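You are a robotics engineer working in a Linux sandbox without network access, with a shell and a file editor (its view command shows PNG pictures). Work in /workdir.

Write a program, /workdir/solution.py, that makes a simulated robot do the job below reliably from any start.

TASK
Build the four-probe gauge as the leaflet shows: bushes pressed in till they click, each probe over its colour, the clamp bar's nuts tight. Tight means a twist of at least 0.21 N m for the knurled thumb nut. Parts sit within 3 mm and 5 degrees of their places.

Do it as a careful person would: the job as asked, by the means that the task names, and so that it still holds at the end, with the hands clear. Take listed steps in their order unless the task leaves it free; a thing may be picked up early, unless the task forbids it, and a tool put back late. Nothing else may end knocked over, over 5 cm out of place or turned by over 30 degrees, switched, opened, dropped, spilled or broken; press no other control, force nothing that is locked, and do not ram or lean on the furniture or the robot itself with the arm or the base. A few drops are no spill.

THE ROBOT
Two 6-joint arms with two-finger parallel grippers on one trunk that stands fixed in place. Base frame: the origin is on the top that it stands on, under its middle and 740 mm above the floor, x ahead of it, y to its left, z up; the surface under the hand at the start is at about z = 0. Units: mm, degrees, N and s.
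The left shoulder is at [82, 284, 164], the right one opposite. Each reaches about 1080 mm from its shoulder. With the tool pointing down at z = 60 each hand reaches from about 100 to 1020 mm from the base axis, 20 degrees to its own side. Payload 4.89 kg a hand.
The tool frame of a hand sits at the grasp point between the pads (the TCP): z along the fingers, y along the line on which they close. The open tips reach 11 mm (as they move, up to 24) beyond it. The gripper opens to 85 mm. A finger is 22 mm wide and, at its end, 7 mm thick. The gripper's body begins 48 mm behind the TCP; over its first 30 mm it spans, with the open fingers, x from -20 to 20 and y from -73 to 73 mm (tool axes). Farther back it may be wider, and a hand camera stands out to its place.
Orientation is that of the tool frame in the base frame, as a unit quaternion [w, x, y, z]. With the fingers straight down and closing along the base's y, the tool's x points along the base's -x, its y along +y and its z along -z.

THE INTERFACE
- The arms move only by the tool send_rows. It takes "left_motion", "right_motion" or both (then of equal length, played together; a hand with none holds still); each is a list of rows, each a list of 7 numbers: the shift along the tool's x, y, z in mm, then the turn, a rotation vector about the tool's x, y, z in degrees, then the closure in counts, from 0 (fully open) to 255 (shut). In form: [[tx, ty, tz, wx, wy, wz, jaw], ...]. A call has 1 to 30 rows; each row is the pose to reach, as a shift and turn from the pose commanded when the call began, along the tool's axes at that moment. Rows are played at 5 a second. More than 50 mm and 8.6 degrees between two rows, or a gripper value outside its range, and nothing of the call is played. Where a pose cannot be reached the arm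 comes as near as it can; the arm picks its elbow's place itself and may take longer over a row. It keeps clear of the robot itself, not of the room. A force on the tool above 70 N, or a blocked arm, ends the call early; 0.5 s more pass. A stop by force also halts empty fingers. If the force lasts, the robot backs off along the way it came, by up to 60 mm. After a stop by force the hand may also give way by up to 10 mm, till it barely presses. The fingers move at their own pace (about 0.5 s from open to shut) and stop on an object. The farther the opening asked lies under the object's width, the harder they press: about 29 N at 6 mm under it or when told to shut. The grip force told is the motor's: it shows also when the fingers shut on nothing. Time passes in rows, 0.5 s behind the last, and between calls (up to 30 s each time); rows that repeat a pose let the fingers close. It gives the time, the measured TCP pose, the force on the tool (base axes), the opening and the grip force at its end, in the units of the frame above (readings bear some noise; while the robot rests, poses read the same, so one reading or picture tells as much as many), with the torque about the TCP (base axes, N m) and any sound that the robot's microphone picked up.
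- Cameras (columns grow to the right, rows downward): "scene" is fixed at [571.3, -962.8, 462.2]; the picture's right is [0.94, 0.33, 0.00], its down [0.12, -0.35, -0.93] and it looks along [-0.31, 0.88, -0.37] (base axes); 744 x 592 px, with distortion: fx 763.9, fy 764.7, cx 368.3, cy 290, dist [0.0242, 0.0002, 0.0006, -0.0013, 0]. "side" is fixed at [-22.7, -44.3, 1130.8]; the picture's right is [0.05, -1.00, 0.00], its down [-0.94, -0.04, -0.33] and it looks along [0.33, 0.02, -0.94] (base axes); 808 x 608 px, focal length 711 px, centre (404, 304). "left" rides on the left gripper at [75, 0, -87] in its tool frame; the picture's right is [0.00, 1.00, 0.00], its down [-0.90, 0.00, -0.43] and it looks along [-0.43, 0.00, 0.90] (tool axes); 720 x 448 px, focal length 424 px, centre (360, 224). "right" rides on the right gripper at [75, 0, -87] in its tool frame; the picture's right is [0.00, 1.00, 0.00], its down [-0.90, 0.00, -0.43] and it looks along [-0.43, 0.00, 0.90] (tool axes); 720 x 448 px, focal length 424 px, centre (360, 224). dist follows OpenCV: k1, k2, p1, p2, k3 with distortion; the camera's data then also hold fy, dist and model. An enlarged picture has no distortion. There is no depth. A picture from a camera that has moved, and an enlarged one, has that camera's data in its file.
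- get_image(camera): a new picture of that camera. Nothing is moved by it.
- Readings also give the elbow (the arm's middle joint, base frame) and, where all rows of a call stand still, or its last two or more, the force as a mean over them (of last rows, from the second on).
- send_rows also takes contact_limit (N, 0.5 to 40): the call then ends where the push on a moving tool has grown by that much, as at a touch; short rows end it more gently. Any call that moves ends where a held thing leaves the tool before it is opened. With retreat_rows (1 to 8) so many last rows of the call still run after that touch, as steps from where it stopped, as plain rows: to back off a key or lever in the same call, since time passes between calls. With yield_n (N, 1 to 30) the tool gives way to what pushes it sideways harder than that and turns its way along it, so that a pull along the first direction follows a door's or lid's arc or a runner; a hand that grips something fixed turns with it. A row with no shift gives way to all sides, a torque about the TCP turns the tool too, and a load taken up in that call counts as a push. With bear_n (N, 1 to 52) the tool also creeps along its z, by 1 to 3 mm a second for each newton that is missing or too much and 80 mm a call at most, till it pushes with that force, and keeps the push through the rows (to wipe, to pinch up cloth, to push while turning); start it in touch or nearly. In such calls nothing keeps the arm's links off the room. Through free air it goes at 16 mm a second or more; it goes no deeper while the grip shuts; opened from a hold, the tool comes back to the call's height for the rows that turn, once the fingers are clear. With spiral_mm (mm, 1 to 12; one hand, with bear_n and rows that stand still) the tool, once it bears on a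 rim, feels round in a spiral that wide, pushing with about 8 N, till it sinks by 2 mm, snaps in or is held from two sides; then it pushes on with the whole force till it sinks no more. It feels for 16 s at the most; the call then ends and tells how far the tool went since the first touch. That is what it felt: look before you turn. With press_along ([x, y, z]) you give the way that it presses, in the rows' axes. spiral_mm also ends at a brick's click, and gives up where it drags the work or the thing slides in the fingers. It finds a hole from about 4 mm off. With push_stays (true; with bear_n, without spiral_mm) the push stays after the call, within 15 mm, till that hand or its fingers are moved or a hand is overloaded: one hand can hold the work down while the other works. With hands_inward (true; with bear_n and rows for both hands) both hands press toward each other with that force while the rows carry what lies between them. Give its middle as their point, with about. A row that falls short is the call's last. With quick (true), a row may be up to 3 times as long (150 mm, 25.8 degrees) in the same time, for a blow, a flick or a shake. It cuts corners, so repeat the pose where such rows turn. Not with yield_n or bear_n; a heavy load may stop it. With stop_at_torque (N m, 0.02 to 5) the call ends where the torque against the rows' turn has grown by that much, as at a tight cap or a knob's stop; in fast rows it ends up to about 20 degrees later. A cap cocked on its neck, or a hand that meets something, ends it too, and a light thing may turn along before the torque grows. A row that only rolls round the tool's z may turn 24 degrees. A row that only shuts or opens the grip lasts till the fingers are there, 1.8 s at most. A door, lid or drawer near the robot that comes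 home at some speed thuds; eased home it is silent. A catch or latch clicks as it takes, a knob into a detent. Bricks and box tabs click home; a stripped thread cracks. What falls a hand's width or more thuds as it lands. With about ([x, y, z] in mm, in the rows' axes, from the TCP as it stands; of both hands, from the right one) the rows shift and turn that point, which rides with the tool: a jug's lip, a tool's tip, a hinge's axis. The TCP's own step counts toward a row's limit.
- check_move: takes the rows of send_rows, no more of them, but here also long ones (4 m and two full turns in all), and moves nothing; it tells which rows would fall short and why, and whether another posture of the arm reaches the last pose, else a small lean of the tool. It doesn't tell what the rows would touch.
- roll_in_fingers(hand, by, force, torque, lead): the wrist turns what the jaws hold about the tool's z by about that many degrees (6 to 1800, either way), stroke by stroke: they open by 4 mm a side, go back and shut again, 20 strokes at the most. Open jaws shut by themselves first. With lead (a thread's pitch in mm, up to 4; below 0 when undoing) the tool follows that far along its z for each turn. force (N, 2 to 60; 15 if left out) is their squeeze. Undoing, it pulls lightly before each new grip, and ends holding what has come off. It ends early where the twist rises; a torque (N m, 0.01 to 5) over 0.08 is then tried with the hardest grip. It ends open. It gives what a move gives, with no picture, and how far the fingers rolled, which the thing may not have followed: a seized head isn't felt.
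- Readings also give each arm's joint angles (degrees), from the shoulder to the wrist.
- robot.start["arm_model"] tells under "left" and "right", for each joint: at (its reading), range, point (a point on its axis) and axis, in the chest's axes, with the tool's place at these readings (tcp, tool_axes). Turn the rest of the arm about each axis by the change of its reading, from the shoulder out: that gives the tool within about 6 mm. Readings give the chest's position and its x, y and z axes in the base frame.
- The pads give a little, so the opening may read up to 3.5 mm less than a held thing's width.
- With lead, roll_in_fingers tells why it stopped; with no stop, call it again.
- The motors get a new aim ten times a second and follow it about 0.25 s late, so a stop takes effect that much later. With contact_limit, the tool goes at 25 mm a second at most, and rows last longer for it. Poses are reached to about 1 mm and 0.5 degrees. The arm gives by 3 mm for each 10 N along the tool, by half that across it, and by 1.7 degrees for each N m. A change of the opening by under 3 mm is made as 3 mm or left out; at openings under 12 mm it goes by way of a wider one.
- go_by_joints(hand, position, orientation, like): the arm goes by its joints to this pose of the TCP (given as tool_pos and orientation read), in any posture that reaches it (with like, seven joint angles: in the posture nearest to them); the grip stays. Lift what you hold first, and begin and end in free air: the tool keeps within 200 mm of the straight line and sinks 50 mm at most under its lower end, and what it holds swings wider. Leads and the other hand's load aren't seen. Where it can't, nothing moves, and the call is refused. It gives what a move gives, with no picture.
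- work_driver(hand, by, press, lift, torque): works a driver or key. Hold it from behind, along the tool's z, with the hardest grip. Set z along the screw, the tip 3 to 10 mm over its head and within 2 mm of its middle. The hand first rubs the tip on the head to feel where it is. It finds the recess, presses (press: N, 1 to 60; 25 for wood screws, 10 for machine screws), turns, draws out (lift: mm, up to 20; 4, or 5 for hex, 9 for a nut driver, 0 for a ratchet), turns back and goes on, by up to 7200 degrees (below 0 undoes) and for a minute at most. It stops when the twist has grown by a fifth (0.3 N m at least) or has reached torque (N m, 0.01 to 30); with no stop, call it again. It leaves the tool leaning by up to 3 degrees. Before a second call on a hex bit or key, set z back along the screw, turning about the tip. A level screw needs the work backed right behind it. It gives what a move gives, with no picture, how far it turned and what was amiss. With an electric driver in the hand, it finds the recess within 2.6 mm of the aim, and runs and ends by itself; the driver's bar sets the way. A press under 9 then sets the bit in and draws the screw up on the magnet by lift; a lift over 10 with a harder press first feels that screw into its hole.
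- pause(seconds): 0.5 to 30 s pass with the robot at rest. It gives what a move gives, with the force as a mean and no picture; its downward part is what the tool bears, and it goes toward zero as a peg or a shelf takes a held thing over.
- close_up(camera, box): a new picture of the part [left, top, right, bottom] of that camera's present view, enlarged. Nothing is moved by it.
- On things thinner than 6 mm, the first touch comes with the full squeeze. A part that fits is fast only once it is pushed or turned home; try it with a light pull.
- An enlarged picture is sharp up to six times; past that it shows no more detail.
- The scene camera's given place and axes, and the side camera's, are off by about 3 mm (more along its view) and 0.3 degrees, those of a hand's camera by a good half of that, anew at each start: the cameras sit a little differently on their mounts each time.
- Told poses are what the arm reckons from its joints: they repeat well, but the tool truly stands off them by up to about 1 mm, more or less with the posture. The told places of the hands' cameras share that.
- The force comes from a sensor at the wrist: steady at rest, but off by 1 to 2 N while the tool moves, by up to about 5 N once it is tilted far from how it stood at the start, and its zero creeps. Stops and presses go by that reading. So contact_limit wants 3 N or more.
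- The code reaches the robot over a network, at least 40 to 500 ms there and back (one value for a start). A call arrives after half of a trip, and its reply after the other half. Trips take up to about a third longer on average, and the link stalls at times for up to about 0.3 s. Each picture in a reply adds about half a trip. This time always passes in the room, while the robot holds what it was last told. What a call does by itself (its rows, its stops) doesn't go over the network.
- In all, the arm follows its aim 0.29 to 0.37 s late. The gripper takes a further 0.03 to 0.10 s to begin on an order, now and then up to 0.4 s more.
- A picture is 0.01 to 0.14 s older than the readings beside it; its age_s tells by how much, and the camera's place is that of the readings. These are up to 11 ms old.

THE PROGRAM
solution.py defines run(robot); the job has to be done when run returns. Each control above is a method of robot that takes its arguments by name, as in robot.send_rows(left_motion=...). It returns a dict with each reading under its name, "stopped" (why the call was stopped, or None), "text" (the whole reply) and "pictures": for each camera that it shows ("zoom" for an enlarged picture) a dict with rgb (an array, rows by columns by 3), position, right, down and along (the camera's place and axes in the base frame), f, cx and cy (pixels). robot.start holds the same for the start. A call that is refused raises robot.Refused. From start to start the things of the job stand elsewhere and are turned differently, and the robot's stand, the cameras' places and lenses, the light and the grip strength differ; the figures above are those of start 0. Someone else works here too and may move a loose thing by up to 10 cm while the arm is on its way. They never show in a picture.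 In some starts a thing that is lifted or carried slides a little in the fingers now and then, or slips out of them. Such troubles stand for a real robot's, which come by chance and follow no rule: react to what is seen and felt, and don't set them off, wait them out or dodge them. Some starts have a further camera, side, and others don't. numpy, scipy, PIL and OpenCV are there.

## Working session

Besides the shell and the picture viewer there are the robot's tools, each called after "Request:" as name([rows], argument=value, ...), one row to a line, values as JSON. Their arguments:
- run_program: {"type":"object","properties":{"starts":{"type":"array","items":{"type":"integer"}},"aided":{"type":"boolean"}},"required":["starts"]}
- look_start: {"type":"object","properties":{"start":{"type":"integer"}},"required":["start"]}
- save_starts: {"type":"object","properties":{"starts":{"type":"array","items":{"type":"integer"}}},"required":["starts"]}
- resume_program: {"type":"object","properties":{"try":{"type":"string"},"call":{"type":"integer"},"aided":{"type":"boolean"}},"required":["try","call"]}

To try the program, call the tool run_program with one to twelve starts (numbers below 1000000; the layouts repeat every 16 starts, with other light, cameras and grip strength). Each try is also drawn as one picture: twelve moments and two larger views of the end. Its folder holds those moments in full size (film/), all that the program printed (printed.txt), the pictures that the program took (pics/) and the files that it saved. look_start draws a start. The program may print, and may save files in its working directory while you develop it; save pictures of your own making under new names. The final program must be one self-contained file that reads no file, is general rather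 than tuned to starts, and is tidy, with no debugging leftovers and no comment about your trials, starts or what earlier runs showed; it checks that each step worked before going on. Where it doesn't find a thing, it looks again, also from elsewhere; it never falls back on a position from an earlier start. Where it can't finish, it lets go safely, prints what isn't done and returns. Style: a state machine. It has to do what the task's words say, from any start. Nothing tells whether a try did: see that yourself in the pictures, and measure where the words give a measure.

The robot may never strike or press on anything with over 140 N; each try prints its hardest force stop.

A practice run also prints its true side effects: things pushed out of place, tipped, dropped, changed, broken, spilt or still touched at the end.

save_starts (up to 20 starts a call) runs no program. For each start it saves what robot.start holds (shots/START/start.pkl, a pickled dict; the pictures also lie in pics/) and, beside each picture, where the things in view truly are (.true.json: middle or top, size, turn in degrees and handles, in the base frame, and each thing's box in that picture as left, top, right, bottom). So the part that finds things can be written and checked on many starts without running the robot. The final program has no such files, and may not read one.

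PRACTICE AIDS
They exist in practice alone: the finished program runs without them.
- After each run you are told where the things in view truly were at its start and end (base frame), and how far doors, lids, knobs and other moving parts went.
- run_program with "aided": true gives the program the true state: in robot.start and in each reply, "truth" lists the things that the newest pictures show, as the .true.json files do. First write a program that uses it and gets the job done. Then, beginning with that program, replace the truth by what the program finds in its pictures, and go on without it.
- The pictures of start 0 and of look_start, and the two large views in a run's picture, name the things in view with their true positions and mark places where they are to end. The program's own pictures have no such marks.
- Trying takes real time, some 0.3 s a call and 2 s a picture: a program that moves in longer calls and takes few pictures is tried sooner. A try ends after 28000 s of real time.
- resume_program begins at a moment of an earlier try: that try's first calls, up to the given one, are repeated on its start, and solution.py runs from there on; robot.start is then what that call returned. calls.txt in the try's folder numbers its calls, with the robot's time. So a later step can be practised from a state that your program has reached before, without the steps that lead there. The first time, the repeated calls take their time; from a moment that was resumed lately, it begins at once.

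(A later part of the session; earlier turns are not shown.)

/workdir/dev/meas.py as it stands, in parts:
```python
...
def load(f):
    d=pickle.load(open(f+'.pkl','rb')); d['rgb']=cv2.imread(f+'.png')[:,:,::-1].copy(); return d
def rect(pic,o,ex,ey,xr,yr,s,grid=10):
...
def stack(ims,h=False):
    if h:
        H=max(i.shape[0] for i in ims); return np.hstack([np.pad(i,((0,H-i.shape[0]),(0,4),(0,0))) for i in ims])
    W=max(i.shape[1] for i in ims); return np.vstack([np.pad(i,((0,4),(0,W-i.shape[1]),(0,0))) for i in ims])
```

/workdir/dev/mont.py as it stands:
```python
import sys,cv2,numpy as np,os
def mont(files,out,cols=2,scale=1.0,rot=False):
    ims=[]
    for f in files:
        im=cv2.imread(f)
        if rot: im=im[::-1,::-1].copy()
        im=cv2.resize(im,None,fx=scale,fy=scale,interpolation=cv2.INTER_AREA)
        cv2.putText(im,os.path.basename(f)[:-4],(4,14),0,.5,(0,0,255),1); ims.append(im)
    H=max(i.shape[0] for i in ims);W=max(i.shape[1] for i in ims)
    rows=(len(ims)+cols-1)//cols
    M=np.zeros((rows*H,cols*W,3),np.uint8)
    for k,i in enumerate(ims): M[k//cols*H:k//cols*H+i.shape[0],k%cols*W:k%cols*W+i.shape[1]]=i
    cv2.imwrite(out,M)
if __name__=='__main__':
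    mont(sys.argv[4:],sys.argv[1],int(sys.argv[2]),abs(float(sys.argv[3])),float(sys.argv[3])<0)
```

View /workdir/start0/pics/000_scene.png

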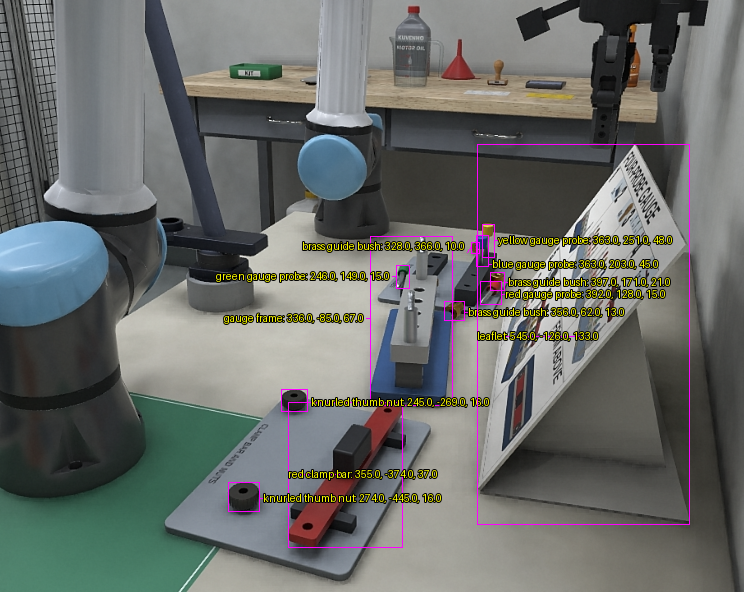

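View /workdir/start0/pics/000_side.png

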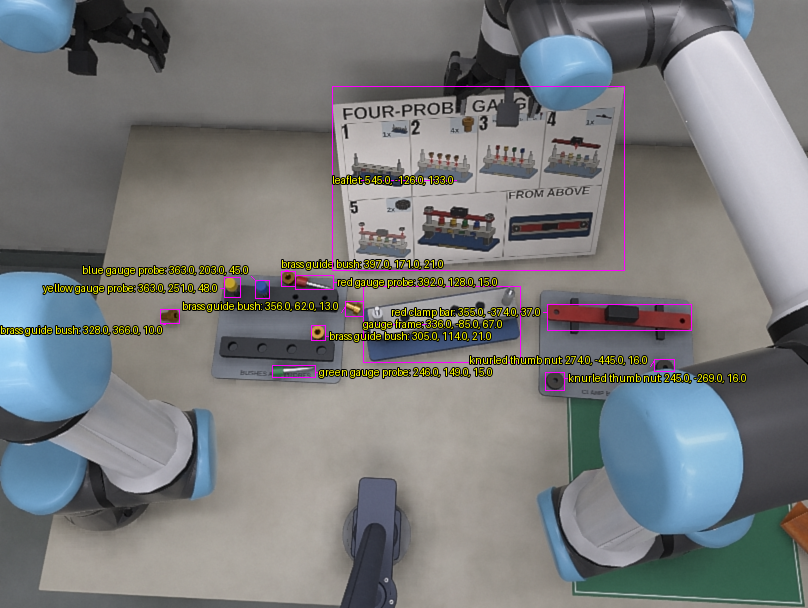

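```bash
cd /workdir; ls shots/0 shots/0/pics; python3 -c "
import json
print(json.dumps(json.load(open('shots/0/pics/'+sorted(f for f in __import__('os').listdir('shots/0/pics') if 'scene.true' in f)[0])))[:3500])
"; cat solution.py | head -60; cat runs/007_start12/printed.txt | cut -c1-260 | head -60
```

```text
shots/0:
pics
start.pkl

shots/0/pics:
000_left.json
000_left.png
000_left.true.json
000_right.json
000_right.png
000_right.true.json
000_scene.json
000_scene.png
000_scene.true.json
000_side.json
000_side.png
000_side.true.json
{"time_s": 0.0, "things": [{"name": "gauge frame", "centre": [336.0, -85.0, 67.0], "size": [250.0, 90.0, 134.0], "yaw": 102.0, "tilt": 0, "foot_top_z": [0.0, 134.0], "box": [370, 236, 452, 405]}, {"name": "red gauge probe", "centre": [392.0, 128.0, 15.0], "size": [18.0, 18.0, 62.0], "yaw": 175.0, "tilt": 83, "foot_top_z": [-1.0, 31.0], "box": [480, 281, 501, 304]}, {"name": "yellow gauge probe", "centre": [363.0, 251.0, 48.0], "size": [18.0, 18.0, 80.0], "yaw": -90.0, "tilt": 0, "foot_top_z": [8.0, 88.0], "box": [482, 224, 494, 257]}, {"name": "green gauge probe", "centre": [246.0, 149.0, 15.0], "size": [18.0, 18.0, 68.0], "yaw": -170.0, "tilt": 84, "foot_top_z": [1.0, 29.0], "box": [396, 265, 409, 288]}, {"name": "blue gauge probe", "centre": [363.0, 203.0, 45.0], "size": [18.0, 18.0, 74.0], "yaw": -90.0, "tilt": 0, "foot_top_z": [8.0, 82.0], "box": [476, 235, 488, 266]}, {"name": "red clamp bar", "centre": [355.0, -374.0, 37.0], "size": [232.0, 26.0, 34.0], "yaw": -92.0, "tilt": 0, "foot_top_z": [20.0, 54.0], "box": [288, 402, 402, 547]}, {"name": "brass guide bush", "centre": [328.0, 366.0, 10.0], "size": [22.0, 22.0, 25.0], "yaw": 13.0, "tilt": 75, "foot_top_z": [-8.0, 28.0], "box": [471, 242, 479, 253]}, {"name": "brass guide bush",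 "centre": [305.0, 114.0, 21.0], "size": [22.0, 22.0, 25.0], "yaw": -112.0, "tilt": 0, "foot_top_z": [8.0, 33.0]}, {"name": "brass guide bush", "centre": [397.0, 171.0, 21.0], "size": [22.0, 22.0, 25.0], "yaw": 178.0, "tilt": 0, "foot_top_z": [8.0, 33.0], "box": [490, 272, 504, 290]}, {"name": "brass guide bush", "centre": [356.0, 62.0, 13.0], "size": [22.0, 22.0, 25.0], "yaw": 140.0, "tilt": 98, "foot_top_z": [-3.0, 28.0], "box": [444, 301, 464, 320]}, {"name": "knurled thumb nut", "centre": [274.0, -445.0, 16.0], "size": [28.0, 28.0, 15.0], "yaw": 52.0, "tilt": 0, "foot_top_z": [8.0, 23.0], "box": [228, 482, 259, 511]}, {"name": "knurled thumb nut", "centre": [245.0, -269.0, 16.0], "size": [28.0, 28.0, 15.0], "yaw": 57.0, "tilt": 0, "foot_top_z": [8.0, 23.0], "box": [281, 389, 307, 411]}, {"name": "leaflet", "centre": [545.0, -126.0, 133.0], "size": [420.0, 193.0, 265.0], "yaw": -83.0, "tilt": 0, "foot_top_z": [0.0, 265.0], "box": [477, 144, 689, 524]}]}
import numpy as np, cv2, pickle, time
from scipy.spatial.transform import Rotation as Rot, Slerp

def qmat(q): return Rot.from_quat([q[1],q[2],q[3],q[0]]).as_matrix()
def mquat(R):
    q=Rot.from_matrix(R).as_quat(); return [q[3],q[0],q[1],q[2]]
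def rot(axis,deg):
    a=np.asarray(axis,float); return Rot.from_rotvec(a/np.linalg.norm(a)*np.radians(deg)).as_matrix()
DOWN=np.array([[-1.,0,0],[0,1,0],[0,0,-1]])
def down(yaw,pitch=0): return rot([0,0,1],yaw)@DOWN@rot([0,1,0],pitch)

class Bot:
    def __init__(s,robot):
        s.r=robot; s.last=robot.start; s.jaw={'left':0,'right':0}; s.n=0; s.cmd={h:s.pose(h) for h in s.jaw}
    def pose(s,h): return np.array(s.last[h+'_tool_pos']),qmat(s.last[h+'_orientation'])
    def move(s,h,p,R=None,jaw=None,step=45,astep=8,**kw):
        p0,R0=s.cmd[h]; R=R0 if R is None else R
        if jaw is not None: s.jaw[h]=jaw
        d=R0.T@(np.asarray(p,float)-p0); w=np.degrees(Rot.from_matrix(R0.T@R).as_rotvec())
        n=max(1,int(np.ceil(max(np.linalg.norm(d)/step,np.linalg.norm(w)/astep))))
        rows=[list(map(float,np.r_[d*k/n,w*k/n,s.jaw[h]])) for k in range(1,n+1)]
        t=time.time()
        s.last=s.r.send_rows(**{h+'_motion':rows},**kw)
        s.cmd[h]=(np.asarray(p,float),R) if not s.last['stopped'] else s.pose(h)
        print('move',h,np.round(p,1),'err',np.round(s.pose(h)[0]-p,1),np.round(np.degrees(Rot.from_matrix(s.pose(h)[1]@R.T).as_rotvec()),2),s.last[h+'_joint angles'],s.last['stopped'],s.last['clock'],list(s.last.get('pictures',{})),round(time.time()-t,2))
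        return s.last
    def save(s,name,pic,extra=None):
        cv2.imwrite(name+'.png',pic['rgb'][:,:,::-1].copy())
        d={k:v for k,v in pic.items() if k!='rgb'}; d['read']={k:v for k,v in s.last.items() if k!='pictures'}; d['extra']=extra
        pickle.dump(d,open(name+'.pkl','wb'))
    def shot(s,name,cam,box=None):
        t=time.time()
        r=s.r.get_image(camera=cam) if box is None else s.r.close_up(camera=cam,box=box)
        pic=list(r['pictures'].values())[0]
        print('shot',name,list(r['pictures']),pic['rgb'].shape,[k for k in r if k!='pictures'],round(time.time()-t,2))
        s.save(name,pic,r.get('truth')); return pic
def proj(pic,P):
    d=np.asarray(P,float)-pic['position']; z=d@pic['along']
    return np.stack([pic['cx']+pic['f']*(d@pic['right'])/z,pic['cy']+pic['f']*(d@pic['down'])/z],-1)
def zoom_at(b,name,pic,cam,P,w):
    u,v=proj(pic,P); h=w*448/720
    u=np.clip(u,w/2,720-w/2); v=np.clip(v,h/2,448-h/2)
    return b.shot(name,cam,[int(u-w/2),int(v-h/2),int(u+w/2),int(v+h/2)])
def look(b,h,P,dist,yaw,pitch,**kw):
    R=down(yaw,pitch); al=R@np.array([-.43,0,.9]); al/=np.linalg.norm(al)
    cam=np.asarray(P,float)-dist*al
    return b.move(h,cam-R@np.array([75,0,-87.]),R,**kw)
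class Kin:
    def __init__(s,start,h):
        m=start['arm_model'][h]; s.s=1 if h=='left' else -1
        s.B=np.array(m['point'][0])+np.array(start['chest position']); s.lim=np.array(m['range'])[[0,1,3,4,5,6]]
    def ik(s,p,R):
        z=R[:,2]; W=np.asarray(p,float)-242*z-s.B
        r=np.hypot(W[0],W[1]); psi=np.arctan2(W[1],W[0])+s.s*np.arcsin(134/r)
        u=np.array([np.cos(psi),np.sin(psi),0]); n=np.array([-u[1],u[0],0])
        a=np.cross(z,n); a/=np.linalg.norm(a)
        P=W-100*a; x,y=P@u,P[2]; d=np.hypot(x,y)
        q4=np.pi-np.arccos((425**2+392**2-d*d)/(2*425*392))
        q2=np.arctan2(x,y)-np.arccos((425**2+d*d-392**2)/(2*425*d))
        q5=q2+q4+np.arctan2(a[2],a@u)
move left [350.  426.6 258.7] err [-0.3 -0.2 -0.3] [ 0.   -0.23  0.  ] [-29.0, -33.7, 0.0, 126.3, 92.7, 89.8, -29.0] None 1.5 [] 1.15
move left [370 300 270] err [ 0.2 -0.1 -0.1] [0.23 0.11 0.  ] [-2.4, -25.9, 0.0, 120.9, 95.0, 90.2, -2.3] None 2.8 [] 0.94
move right [ 350.  -116.1  271.2] err [ 0.1 -0.1  0.5] [ 0.11 -0.23  0.  ] [27.7, -12.1, 0.0, 111.8, 100.0, 90.1, 27.7] None 4.5 [] 0.92
move right [ 370 -300  270] err [-0.4  0.   0.1] [0.34 0.   0.  ] [-2.9, -26.2, 0.0, 121.0, 94.9, 89.7, -3.0] None 6.2 [] 1.04
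move left [350 150 300] err [-0.6 -0.4  0.4] [0.08 0.2  0.14] [33.2, -25.7, 0.0, 127.4, 127.3, 105.9, 29.7] None 7.7 [] 1.25
move left [370 100 380] err [ 0.3  0.5 -0.4] [0.18 0.14 0.15] [53.2, -2.9, 0.0, 134.7, 205.1, 142.1, 13.3] None 9.9 [] 1.04
shot left_up0 ['left'] (448, 720, 3) ['stopped', 'text', 'taken', 'truth'] 0.55
move left [370 100 380] err [ 0.  -0.3 -0.1] [  0.08   0.18 -14.59] [58.2, 1.8, 0.0, 127.9, 187.5, 160.8, 30.7] None 11.3 [] 0.82
shot left_up1 ['left'] (448, 720, 3) ['stopped', 'text', 'taken', 'truth'] 0.86
move left [370 100 480] err [-0.5 -0.6  0.2] [  0.37   0.14 -14.38] [43.9, -20.6, 0.0, 131.0, 188.7, 119.1, 5.4] None 13.0 [] 0.84
shot left_up2 ['left'] (448, 720, 3) ['stopped', 'text', 'taken', 'truth'] 0.53
move left [350 150 300] err [12.9  3.4  0.5] [  0.03  -0.03 -14.74] [25.3, -28.4, 0.0, 129.7, 130.8, 95.2, 9.1] None 15.3 [] 1.16
move left [370 300 270] err [49.4 -6.4 -0.3] [ -0.23  -0.11 -14.7 ] [-1.4, -18.1, 0.0, 116.4, 98.4, 89.7, -16.0] None 16.8 [] 0.72
move right [ 350 -150  300] err [-0.6 -0.2 -0.2] [ 0.14  0.09 -0.08] [33.0, -25.9, 0.0, 127.7, 127.6, 105.7, 29.4] None 18.4 [] 1.33
move right [ 370 -100  380] err [ 0.3 -0.6 -0.3] [-0.07  0.23  0.09] [53.1, -3.0, 0.0, 134.8, 205.1, 141.9, 13.2] None 20.5 [] 1.16
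shot right_up0 ['right'] (448, 720, 3) ['stopped', 'text', 'taken', 'truth'] 0.55
move right [ 370 -100  380] err [ 0.  -0.4 -0.3] [ 0.09  0.13 14.74] [58.1, 1.8, 0.0, 128.1, 188.0, 160.7, 30.5] None 22.0 [] 0.82
shot right_up1 ['right'] (448, 720, 3) ['stopped', 'text', 'taken', 'truth'] 0.89
move right [ 370 -100  480] err [0.  0.4 0. ] [ 0.14  0.06 14.67] [43.4, -20.8, 0.0, 131.2, 188.8, 118.2, 5.7] None 23.6 [] 0.77
shot right_up2 ['right'] (448, 720, 3) ['stopped', 'text', 'taken', 'truth'] 0.57
move right [ 350 -150  300] err [13.3 -3.9 -0.2] [ 0.   -0.03 14.63] [25.2, -28.5, 0.0, 129.9, 131.1, 95.3, 9.2] None 25.9 [] 1.3
move right [ 370 -300  270] err [50.2  6.2 -0.4] [ 0.23 -0.11 14.7 ] [-1.4, -17.9, 0.0, 116.3, 98.3, 89.8, -16.1] None 27.4 [] 0.75
move left [250 100 200] err [ 3.  30.1 -0.5] [  0.34  -0.23 -14.59] [34.0, -20.9, 0.0, 128.7, 107.9, 90.4, 19.4] None 29.3 [] 1.28
move left [342. -31. 170.] err [-32.3  10.8  -0.5] [  0.08   0.08 -14.95] [45.1, 5.1, 0.0, 111.5, 116.5, 90.0, -59.8] None 32.4 [] 1.51
move left [342.  -31.   92.3] err [-31.6  11.4   0.1] [ -0.     0.16 -14.7 ] [45.0, 11.2, 0.0, 117.7, 128.8, 90.0, -59.7] None 33.6 [] 1.04
move left [298.  -31.   92.3] err [ 5.7 13.3 -0.1] [  0.    -0.16 -14.7 ] [45.4, 10.6, 0.0, 118.5, 129.2, 90.0, -59.3] stopped in row 6 (left hand): the force on the tool changed by as much as was asked; the commanded pose now lies on the row's line, as far al
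## side y 3 23.7 [1.2, -0.2, 0.6] 29.9 True
move left [342.  -31.   92.3] err [-0.1 -0.1 -0.5] [0.04 0.32 0.  ] [43.4, 14.5, 0.0, 113.5, 127.8, 89.9, -61.3] None 36.3 [] 0.54
move left [342. -31. 170.] err [-0.5 -0.1 -0.5] [0.08 0.24 0.32] [43.4, 8.6, 0.0, 107.5, 115.9, 89.9, -46.3] None 37.4 [] 0.56
move left [342.  -31.   89.3] err [-0.4  0.2  0.1] [0.32 0.32 0.16] [43.4, 14.7, 0.0, 113.6, 127.9, 90.0, -46.4] None 38.5 [] 0.57
move left [298.  -31.   89.3] err [ 7.7 -0.1  0.3] [0.24 0.24 0.08] [46.3, 12.6, 0.0, 116.4, 128.7, 90.0, -43.6] stopped in row 20 (left hand): the force on the tool changed by as much as was asked; the commanded pose now lies on the row's line, as far along a
## side y 6 25.7 [0.5, -0.5, 0.2] 30.2 True
move left [342.  -31.   89.3] err [ 1.   0.5 -0.2] [0.   0.16 0.08] [43.2, 14.8, 0.0, 113.5, 127.9, 89.9, -46.6] None 44.1 [] 0.53
move left [342. -31. 170.] err [ 0.4 -0.1 -0.5] [-0.24 -0.24  0.16] [43.3, 8.4, 0.0, 107.9, 116.7, 89.9, -46.5] None 45.2 [] 0.88
move left [342.  -31.   86.3] err [ 0.8 -0.2  0.2] [-0.16 -0.16  0.16] [43.3, 15.0, 0.0, 114.0, 129.1, 89.9, -46.5] None 46.3 [] 0.53
move left [298.  -31.   86.3] err [10.   0.  -0.3] [-0.24 -0.24  0.16] [46.1, 12.8, 0.0, 117.0, 130.1, 90.0, -43.7] stopped in row 20 (left hand): the force on the tool changed by as much as was asked; the commanded pose now lies on the row's line, as far alon
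## side y 9 28.0 [1.5, -0.4, 0.7] 29.9 True
move left [342.  -31.   86.3] err [-0.3 -0.1  0. ] [-0.08  0.24 -0.  ] [43.4, 14.9, 0.0, 114.1, 129.2, 89.8, -46.5] None 51.8 [] 0.92
move left [342. -31. 170.] err [-0.4  0.4  0. ] [0.08 0.24 0.16] [43.4, 8.6, 0.0, 107.4, 115.8, 90.0, -46.5] None 52.9 [] 0.64
move left [342.  -31.   81.3] err [ 0.1 -0.8  0.2] [0.24 0.24 0.16] [43.4, 15.6, 0.0, 113.8, 129.0, 90.0, -46.4] None 54.0 [] 0.86
move left [298.  -31.   81.3] err [10.3 -0.2  0.2] [0.16 0.16 0.16] [46.1, 13.5, 0.0, 116.7, 129.9, 90.0, -43.7] stopped in row 19 (left hand): the force on the tool changed by as much as was asked; the commanded pose now lies on the row's line, as far along a
## side y 14 28.3 [1.0, -0.4, -0.2] 29.9 True
move left [342.  -31.   81.3] err [-0.1 -0.5  0.1] [0.08 0.24 0.  ] [43.4, 15.6, 0.0, 113.9, 129.1, 89.9, -46.5] None 59.4 [] 0.91
move left [342. -31. 170.] err [-0.4  0.3  0.3] [-0.32 -0.16 -0.32] [43.4, 8.3, 0.0, 107.9, 116.6, 89.9, -47.0] None 60.5 [] 0.63
move left [342.  -31.   75.3] err [-0.3 -0.4 -0.7] [-0.24 -0.08 -0.32] [43.4, 16.0, 0.0, 114.8, 131.0, 89.9, -46.9] None 61.8 [] 0.65
move left [298.  -31.   75.3] err [10.4  0.1  0.2] [-0.24 -0.24 -0.32] [46.0, 13.9, 0.0, 117.6, 131.8, 89.9, -44.2] stopped in row 19 (left hand): the force on the tool changed by as much as was asked; the commanded pose now lies on the row's line, as far alon
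## side y 20 28.4 [2.0, -1.0, 0.2] 29.9 True
move left [342.  -31.   75.3] err [ 0.  -0.2 -0.6] [ 0.08  0.24 -0.  ] [43.3, 16.0, 0.0, 114.8, 130.9, 89.8, -47.0] None 67.1 [] 0.96
move left [342. -31. 170.] err [-0.1 -0.  -0.7] [0.08 0.24 0.16] [43.4, 8.6, 0.0, 107.5, 115.9, 90.0, -46.4] None 68.4 [] 0.69
move left [342.  -31.   67.3] err [-0.5  0.4 -0.8] [0.16 0.32 0.16] [43.4, 16.9, 0.0, 114.9, 131.4, 90.0, -46.5] None 69.7 [] 0.66
move left [298.  -31.   67.3] err [10.3  0.3 -0.9] [0.24 0.24 0.08] [46.0, 15.0, 0.0, 117.7, 132.3, 89.9, -43.8] stopped in row 19 (left hand): the force on the tool changed by as much as was asked; the commanded pose now lies on the row's line, as far along a
## side y 28 28.3 [1.0, -0.3, 0.9] 29.9 True
move left [342.  -31.   67.3] err [ 0.2 -0.1  0. ] [0.   0.16 0.08] [43.3, 16.9, 0.0, 114.7, 131.2, 89.9, -46.5] None 75.1 [] 0.95
move left [342. -31. 170.] err [ 0.1 -0.2  0.3] [0.   0.   0.16] [43.4, 8.5, 0.0, 107.5, 116.0, 90.0, -46.4] None 76.4 [] 0.68
move left [342.  -31.   59.3] err [ 0.4 -0.8  1. ] [0.08 0.24 0.16] [43.4, 17.6, 0.0, 115.2, 132.7, 90.0, -46.4] None 77.7 [] 0.65
move left [298.  -31.   59.3] err [11.3 -0.1  0.5] [-0.    0.16  0.16] [46.0, 15.7, 0.0, 118.0, 133.6, 89.9, -43.8] stopped in row 19 (left hand): the force on the tool changed by as much as was asked; the commanded pose now lies on the row's line, as far alon
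## side y 36 29.3 [1.7, -0.3, 0.0] 29.9 True
move left [342.  -31.   59.3] err [ 0.3 -0.2 -0.7] [0. 0. 0.] [43.3, 17.7, 0.0, 115.3, 132.8, 89.9, -46.5] None 82.9 [] 0.86
move left [342. -31. 170.] err [-0.3 -0.   0.3] [-0.16 -0.16 -0.32] [43.4, 8.3, 0.0, 107.8, 116.4, 90.0, -47.0] None 84.2 [] 0.66
move left [342.  -31.   51.3] err [ 0.3 -0.4  0.2] [-0.16 -0.   -0.32] [43.4, 18.4, 0.0, 115.9, 134.4, 90.0, -46.9] None 85.5 [] 0.61
```

```bash
cd /workdir; python3 -c "
import pickle
s=pickle.load(open('shots/3/start.pkl','rb'))
for k,v in s.items():
    if k=='pictures':
        for c,p in v.items(): print(c,{a:(b.shape if a=='rgb' else b) for a,b in p.items()})
    else: print(k,str(v)[:1500])
"
```

```text
stopped None
text clock: 0.0
left_tool_pos: [547.1, 459.1, 293.3]
left_orientation: [0.0, 0.0, 1.0, 0.001]
left_wrist_force: [0.0, 0.0, 0.0]
left_wrist_torque: [0.0, 0.0, 0.0]
left_finger_gap: 85.2
left_finger_force: 0.1
left_joint angles: [-20.5, -2.5, 0.0, 100.3, 97.8, 90.1, -20.5]
left_elbow: [44.8, 407.0, 589.1]
right_tool_pos: [553.1, -94.5, 287.8]
right_orientation: [0.001, 0.001, 1.0, 0.001]
right_wrist_force: [0.0, 0.0, 0.0]
right_wrist_torque: [0.0, 0.0, 0.0]
right_finger_gap: 85.2
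right_finger_force: 0.1
right_joint angles: [20.3, 11.7, 0.0, 85.6, 97.5, 90.0, 20.4]
right_elbow: [139.0, -383.1, 580.1]
chest position: [-0.0, -0.0, 164.0]
chest axes: [[1.0, 0.0, 0.0], [0.0, 1.0, 0.0], [0.0, 0.0, 1.0]]
clock 0.0
left_tool_pos [547.1, 459.1, 293.3]
left_orientation [0.0, 0.0, 1.0, 0.001]
left_wrist_force [0.0, 0.0, 0.0]
left_wrist_torque [0.0, 0.0, 0.0]
left_finger_gap 85.2
left_finger_force 0.1
left_joint angles [-20.5, -2.5, 0.0, 100.3, 97.8, 90.1, -20.5]
left_elbow [44.8, 407.0, 589.1]
right_tool_pos [553.1, -94.5, 287.8]
right_orientation [0.001, 0.001, 1.0, 0.001]
right_wrist_force [0.0, 0.0, 0.0]
right_wrist_torque [0.0, 0.0, 0.0]
right_finger_gap 85.2
right_finger_force 0.1
right_joint angles [20.3, 11.7, 0.0, 85.6, 97.5, 90.0, 20.4]
right_elbow [139.0, -383.1, 580.1]
chest position [-0.0, -0.0, 164.0]
chest axes [[1.0, 0.0, 0.0], [0.0, 1.0, 0.0], [0.0, 0.0, 1.0]]
scene {'position': array([ 241.3, 1230.5,  729.9]), 'right': array([-0.9974, -0.072 ,  0.    ]), 'down': array([-0.0351,  0.4867, -0.8728]), 'along': array([ 0.0628, -0.8706, -0.488 ]), 'f': 796.3, 'cx': 368.3, 'cy': 290.0, 'fy': 797.2, 'dist': array([ 0.0242,  0.0002,  0.0006, -0.0013,  0.    ]), 'model': 'radial', 'age_s': 0.035, 'rgb': (592, 744, 3)}
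right {'position': array([477.6, -94. , 374.7]), 'right': array([0.0027, 1.    , 0.0018]), 'down': array([ 0.9025, -0.0032,  0.4306]), 'along': array([ 4.306e-01,  4.000e-04, -9.025e-01]), 'f': 424.1, 'cx': 360.0, 'cy': 224.0, 'age_s': 0.033, 'rgb': (448, 720, 3)}
left {'position': array([471.7, 458.5, 380.7]), 'right': array([7.0e-04, 1.0e+00, 1.8e-03]), 'down': array([ 0.9032, -0.0015,  0.4292]), 'along': array([ 0.4292,  0.0013, -0.9032]), 'f': 424.1, 'cx': 360.0, 'cy': 224.0, 'age_s': 0.036, 'rgb': (448, 720, 3)}
side {'position': array([ -18.9,   57.9, 1167.1]), 'right': array([ 0.0018, -1.    ,  0.    ]), 'down': array([-0.9554, -0.0017, -0.2953]), 'along': array([ 2.953e-01,  5.000e-04, -9.554e-01]), 'f': 670.5, 'cx': 404.0, 'cy': 304.0, 'age_s': 0.036, 'rgb': (608, 808, 3)}
arm_model {'left': {'at': [-20.45, -2.47, 0.0, 100.29, 97.82, 90.07, -20.47], 'range': [[-170.0, 170.0], [-95.0, 112.0], [0.0, 0.0], [2.0, 164.0], [-66.0, 273.0], [-170.0, 170.0], [-175.0, 175.0]], 'point': [[60.0, 420.0, 0.0], [108.2, 290.7, 0.0], [108.2, 290.7, 0.0], [45.3, 407.1, 424.6], [409.2, 542.7, 371.3], [453.6, 423.8, 371.3], [547.2, 458.8, 271.3]], 'axis': [[0.0, 0.0, -1.0], [-0.3494, 0.937, 0.0], [0.0, 0.0, 0.0], [-0.3494, 0.937, 0.0], [0.3494, -0.937, 0.0], [0.937, 0.3494, -0.0001], [0.0005, -0.0011, 1.0]], 'slides': [False, False, False, False, False, False, False], 'tcp': [547.1, 459.0, 129.2], 'tool_axes': [[-1.0, 0.0003, 0.0005], [0.0003, 1.0, 0.0011], [-0.0005, 0.0011, -1.0]]}, 'right': {'at': [20.31, 11.74, 0.0, 85.64, 97.46, 89.96, 20.44], 'range': [[-170.0, 170.0], [-95.0, 112.0], [0.0, 0.0], [2.0, 164.0], [-66.0, 273.0], [-170.0, 170.0], [-175.0, 175.0]], 'point': [[60.0, -420.0, 0.0], [12.1, -290.6, 0.0], [12.1, -290.6, 0.0], [138.6, -383.4, 416.2], [503.2, -248.5, 365.8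], [459.2, -129.4, 365.8], [553.1, -94.6, 266.0]], 'axis': [[0.0, 0.0, 1.0], [-0.3471, 0.9378, 0.0], [0.0, 0.0, 0.0], [-0.3471, 0.9378, 0.0], [0.3471, -0.9378, 0.0], [-0.9378, -0.3471, -0.0015], [0.0012, 0.0012, -1.0]], 'slides': [False, False, False, False, False, False, False], 'tcp': [553.2, -94.4, 123.9], 'tool_axes': [[-1.0, 0.0024, -0.0012], [0.0024, 1.0, 0.0012], [0.0012, 0.0012, -1.0]]}}
```

```bash
cd /workdir; python3 - <<'E'
import json,glob,pickle,numpy as np
for s in range(16):
    T={}
    for f in glob.glob(f'shots/{s}/pics/*.true.json'):
        for t in json.load(open(f))['things']:
            T[(t['name'],tuple(t['centre']))]=t
    st=pickle.load(open(f'shots/{s}/start.pkl','rb'))
    print('== start',s,'L',st['left_tool_pos'],'R',st['right_tool_pos'],list(st['pictures']),'scene',np.round(st['pictures']['scene']['position']))
    print('   '+'; '.join(f"{t['name'].replace('gauge ','').replace('brass guide ','').replace('knurled thumb ','').replace('red clamp ','')} {[int(x) for x in t['centre']]} y{int(t['yaw'])} t{t['tilt']}" for k,t in sorted(T.items())))
E
ls shots/*/pics/000_side.png; python3 dev/mont.py v/m0.png 3 0.8 $(ls shots/*/pics/000_side.png | head -6)
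```

```text
== start 0 L [596.6, 372.2, 315.0] R [543.4, -140.0, 321.2] ['scene', 'right', 'left', 'side'] scene [ 571. -963.  462.]
   blue probe [363, 203, 45] y-90 t0; bush [305, 114, 21] y-112 t0; bush [328, 366, 10] y13 t75; bush [356, 62, 13] y140 t98; bush [397, 171, 21] y178 t0; frame [336, -85, 67] y102 t0; green probe [246, 149, 15] y-170 t84; nut [245, -269, 16] y57 t0; nut [274, -445, 16] y52 t0; leaflet [545, -126, 133] y-83 t0; bar [355, -374, 37] y-92 t0; red probe [392, 128, 15] y175 t83; yellow probe [363, 251, 48] y-90 t0
== start 1 L [368.3, 299.9, 361.4] R [555.8, -72.7, 316.5] ['scene', 'right', 'left', 'side'] scene [  112. -1313.   490.]
   blue probe [363, 203, 45] y-90 t0; bush [241, 263, 21] y111 t0; bush [258, 80, 21] y-38 t0; bush [327, 241, 21] y-18 t0; bush [455, 34, 10] y-168 t75; bush board [318, 179, 17] y-90 t0; frame [293, -88, 67] y-112 t0; green probe [229, 131, 12] y-122 t96; nut [231, -303, 12] y168 t44; nut [409, -424, 12] y42 t43; leaflet [570, -63, 133] y-86 t0; bar [360, -396, 37] y-99 t0; red probe [405, 229, 15] y-11 t83; yellow probe [363, 251, 48] y-90 t0
== start 2 L [403.6, 248.4, 366.6] R [387.4, -22.0, 373.2] ['scene', 'right', 'left', 'side'] scene [ -46. -915.  409.]
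   blue probe [363, 203, 45] y-90 t0; bush [323, 117, 21] y-105 t0; bush [402, 146, 21] y-167 t0; bush [402, 240, 21] y-12 t0; bush [419, 62, 11] y-176 t90; bush board [318, 179, 17] y-90 t0; frame [253, -75, 67] y98 t0; green probe [339, 333, 7] y123 t84; nut [263, -400, 16] y-176 t0; nut [400, -280, 16] y8 t0; leaflet [555, -72, 133] y-95 t0; bar [366, -371, 37] y-87 t0; red probe [279, 321, 7] y81 t83; yellow probe [363, 251, 48] y-90 t0
== start 3 L [547.1, 459.1, 293.3] R [553.1, -94.5, 287.8] ['scene', 'right', 'left', 'side'] scene [ 241. 1230.  730.]
   blue probe [335, 212, 45] y-88 t0; bush [240, 86, 21] y-163 t0; bush [294, 278, 21] y160 t0; bush [332, 6, 10] y93 t75; bush [411, 289, 13] y-17 t0; frame [314, -46, 67] y161 t0; green probe [282, 125, 15] y175 t84; nut [264, -260, 16] y130 t0; nut [270, -332, 16] y121 t0; leaflet [571, -70, 133] y-93 t0; bar [365, -398, 37] y-102 t0; red probe [241, 301, 7] y96 t83; yellow probe [333, 260, 48] y-88 t0
== start 4 L [532.5, 536.2, 328.5] R [474.0, 21.2, 245.0] ['scene', 'right', 'left', 'side'] scene [ 366. 1030.  476.]
   blue probe [313, 203, 45] y-90 t0; bush [172, 25, 13] y48 t180; bush [201, 244, 21] y29 t0; bush [260, 104, 21] y-56 t0; bush [267, 211, 21] y-171 t0; bush board [268, 179, 17] y-90 t0; frame [214, -84, 67] y-26 t0; green probe [260, 265, 15] y-147 t84; nut [170, -278, 12] y152 t42; nut [347, -380, 16] y-179 t0; leaflet [503, -110, 133] y-96 t0; bar [304, -403, 37] y-94 t0; red probe [173, 200, 11] y-27 t94; yellow probe [313, 251, 48] y-90 t0
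== start 5 L [499.7, 255.8, 317.6] R [460.9, -115.2, 333.8] ['scene', 'right', 'left', 'side'] scene [339. 788. 422.]
   blue probe [318, 206, 45] y-90 t0; bush [184, 139, 21] y-116 t0; bush [189, 93, 21] y134 t0; bush [273, 139, 21] y-159 t0; bush [363, 266, 21] y142 t0; bush board [273, 182, 17] y-90 t0; clamp bar board [261, -328, 10] y-93 t0; frame [271, -85, 67] y8 t0; green probe [355, 75, 12] y-14 t95; nut [207, -333, 16] y58 t0; nut [358, -333, 12] y22 t42; leaflet [525, -75, 133] y-88 t0; bar [306, -330, 37] y-93 t0; red probe [266, 255, 15] y14 t83; yellow probe [319, 254, 48] y-90 t0
== start 6 L [579.5, 430.4, 270.9] R [387.2, -36.5, 359.2] ['scene', 'right', 'left', 'side'] scene [  34. -837.  578.]
   blue probe [413, 253, 45] y-90 t0; bush [277, 383, 13] y114 t180; bush [290, 282, 21] y-174 t0; bush [362, 238, 21] y136 t0; bush [439, 44, 10] y-27 t75; bush board [368, 229, 17] y-90 t0; clamp bar board [368, -311, 10] y-90 t0; frame [363, -42, 67] y-94 t0; green probe [355, 145, 15] y-18 t84; nut [268, -246, 9] y-134 t13; nut [322, -212, 16] y158 t0; leaflet [601, 22, 133] y-85 t0; bar [413, -311, 37] y-90 t0; red probe [423, 346, 7] y87 t83; yellow probe [413, 301, 48] y-90 t0
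== start 7 L [390.6, 270.7, 362.1] R [553.5, -91.6, 329.7] ['scene', 'right', 'left', 'side'] scene [-26. 703. 532.]
   blue probe [363, 203, 45] y-90 t0; bush [203, 169, 9] y-84 t76; bush [230, 291, 13] y-11 t0; bush [304, 118, 21] y-54 t0; bush [402, 188, 21] y-178 t0; bush board [318, 179, 17] y-90 t0; frame [326, -85, 67] y-115 t0; green probe [393, 76, 12] y6 t96; nut [286, -493, 12] y-47 t41; nut [320, -327, 16] y93 t0; leaflet [551, -187, 133] y-85 t0; bar [363, -361, 37] y-90 t0; red probe [240, 124, 15] y179 t83; yellow probe [363, 251, 48] y-90 t0
== start 8 L [406.0, 387.5, 368.4] R [474.5, -19.5, 288.1] ['scene', 'right', 'left', 'side'] scene [ 59. 852. 369.]
   blue probe [413, 253, 45] y-90 t0; bush [258, 199, 10] y91 t75; bush [259, 272, 10] y68 t75; bush [351, 309, 21] y-38 t0; bush [376, 262, 21] y-13 t0; bush board [368, 229, 17] y-90 t0; clamp bar board [354, -303, 10] y-89 t0; frame [347, -24, 67] y-178 t0; green probe [292, 141, 15] y176 t82; nut [340, -425, 16] y174 t0; nut [340, -191, 16] y142 t0; leaflet [603, -68, 133] y-94 t0; bar [399, -302, 37] y-89 t0; red probe [447, 235, 15] y-1 t83; yellow probe [413, 301, 48] y-90 t0
== start 9 L [480.1, 290.7, 336.1] R [386.6, -38.8, 349.3] ['scene', 'right', 'left', 'side'] scene [384. 796. 405.]
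   blue probe [363, 203, 45] y-90 t0; bush [241, 146, 21] y-170 t0; bush [248, 105, 21] y-78 t0; bush [312, 95, 21] y-2 t0; bush [320, 207, 21] y-171 t0; bush board [318, 179, 17] y-90 t0; frame [276, -29, 67] y-18 t0; green probe [418, 109, 11] y150 t93; nut [285, -271, 16] y-21 t0; nut [301, -439, 16] y-144 t0; leaflet [564, -89, 133] y-88 t0; bar [353, -351, 37] y-88 t0; red probe [224, 183, 12] y-80 t95; yellow probe [363, 251, 48] y-90 t0
== start 10 L [390.5, 525.4, 325.6] R [475.0, -8.4, 278.5] ['scene', 'right', 'left', 'side'] scene [377. 963. 486.]
   blue probe [355, 209, 45] y-85 t0; bush [211, 93, 9] y-126 t76; bush [231, 334, 13] y83 t180; bush [307, 161, 21] y-118 t0; bush [394, 164, 21] y10 t0; bush board [313, 181, 17] y-85 t0; frame [264, -2, 67] y-177 t0; green probe [457, 271, 7] y-130 t84; nut [282, -442, 16] y-174 t0; nut [409, -275, 11] y-155 t31; leaflet [571, -106, 133] y-94 t0; bar [361, -350, 37] y-85 t0; red probe [337, 358, 7] y9 t83; yellow probe [351, 256, 48] y-85 t0
== start 11 L [463.6, 508.5, 346.1] R [388.0, 5.7, 360.8] ['scene', 'right', 'left', 'side'] scene [ 179. 1021.  339.]
   blue probe [363, 203, 45] y-90 t0; bush [220, 301, 9] y-1 t76; bush [242, 131, 21] y95 t0; bush [323, 141, 21] y178 t0; bush [377, 292, 13] y-131 t0; bush board [318, 179, 17] y-90 t0; frame [313, -71, 67] y-90 t0; green probe [330, 257, 15] y169 t84; nut [260, -482, 16] y-102 t0; nut [289, -401, 16] y36 t0; leaflet [539, -93, 133] y-88 t0; bar [342, -385, 37] y-85 t0; red probe [209, 166, 7] y5 t83; yellow probe [363, 251, 48] y-90 t0
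== start 12 L [486.4, 426.6, 268.7] R [548.5, -116.1, 281.2] ['scene', 'right', 'left', 'side'] scene [354. 875. 505.]
   blue probe [313, 253, 45] y-90 t0; bush [181, 277, 21] y-64 t0; bush [252, 219, 21] y-179 t0; bush [271, 182, 21] y105 t0; bush [341, 132, 21] y-92 t0; bush board [268, 229, 17] y-90 t0; clamp bar board [271, -314, 10] y-92 t0; frame [258, -31, 67] y-90 t0; green probe [303, 121, 12] y49 t95; nut [213, -235, 16] y29 t0; nut [272, -332, 16] y-72 t0; leaflet [527, -66, 133] y-90 t0; bar [316, -315, 37] y-92 t0; red probe [368, 326, 7] y-160 t83; yellow probe [313, 301, 48] y-90 t0
== start 13 L [566.6, 426.7, 267.5] R [546.9, -124.6, 313.0] ['scene', 'right', 'left', 'side'] scene [260. 925. 490.]
   blue probe [354, 200, 45] y-89 t0; bush [275, 41, 11] y-173 t89; bush [311, 92, 21] y-160 t0; bush [394, 242, 21] y176 t0; bush [415, 120, 9] y-47 t76; bush board [310, 175, 17] y-89 t0; clamp bar board [325, -355, 10] y-85 t0; frame [305, -53, 67] y-9 t0; green probe [229, 109, 15] y-4 t84; nut [231, -252, 16] y109 t0; nut [316, -429, 16] y-142 t0; leaflet [582, -3, 133] y-89 t0; bar [370, -352, 37] y-85 t0; red probe [237, 160, 15] y-161 t83; yellow probe [353, 248, 48] y-89 t0
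== start 14 L [595.0, 401.1, 295.2] R [556.4, -73.0, 305.9] ['scene', 'right', 'left', 'side'] scene [  327. -1002.   451.]
   blue probe [363, 203, 45] y-90 t0; bush [250, 334, 13] y15 t180; bush [317, 210, 21] y-18 t0; bush [392, 293, 13] y167 t0; bush [415, 135, 13] y-105 t0; frame [277, -75, 67] y14 t0; green probe [412, 67, 7] y-25 t84; nut [254, -253, 16] y153 t0; nut [403, -446, 11] y118 t38; leaflet [562, -142, 133] y-96 t0; bar [358, -370, 37] y-96 t0; red probe [213, 244, 7] y3 t83; yellow probe [363, 251, 48] y-90 t0
== start 15 L [491.9, 270.0, 337.5] R [575.4, -202.7, 298.7] ['scene', 'right', 'left', 'side'] scene [  23. -876.  539.]
   blue probe [363, 203, 45] y-90 t0; bush [249, 110, 21] y-32 t0; bush [316, 257, 21] y160 t0; bush [319, 150, 21] y-79 t0; bush [329, 101, 21] y-81 t0; bush board [318, 179, 17] y-90 t0; clamp bar board [309, -356, 10] y-99 t0; frame [283, -142, 67] y1 t0; green probe [231, 228, 13] y-144 t96; nut [397, -419, 13] y-149 t48; nut [402, -335, 16] y-5 t0; leaflet [559, -145, 133] y-86 t0; bar [354, -362, 37] y-99 t0; red probe [401, 269, 14] y-148 t81; yellow probe [363, 251, 48] y-90 t0
shots/0/pics/000_side.png
shots/1/pics/000_side.png
shots/10/pics/000_side.png
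shots/11/pics/000_side.png
shots/12/pics/000_side.png
shots/13/pics/000_side.png
shots/14/pics/000_side.png
shots/15/pics/000_side.png
shots/2/pics/000_side.png
shots/3/pics/000_side.png
shots/4/pics/000_side.png
shots/5/pics/000_side.png
shots/6/pics/000_side.png
shots/7/pics/000_side.png
shots/8/pics/000_side.png
shots/9/pics/000_side.png
```

```bash
cd /workdir; mkdir -p v/side; python3 - <<'E'
import pickle,numpy as np,cv2
exec(open('dev/meas.py').read())
ims=[]
for s in range(16):
    st=pickle.load(open(f'shots/{s}/start.pkl','rb'))
    p=st['pictures']['side']
    im=rect(p,[0,0,12],[0,-1,0],[1,0,0],(-420,520),(130,500),0.85,grid=100)
    cv2.putText(im,str(s),(30,40),0,1,(0,0,255),2)
    ims.append(im)
for k in range(2):
    cv2.imwrite(f'v/m{k}.png',stack([stack(ims[k*8+2*r:k*8+2*r+2],True) for r in range(4)]))
E
```

```text
(no output)
```

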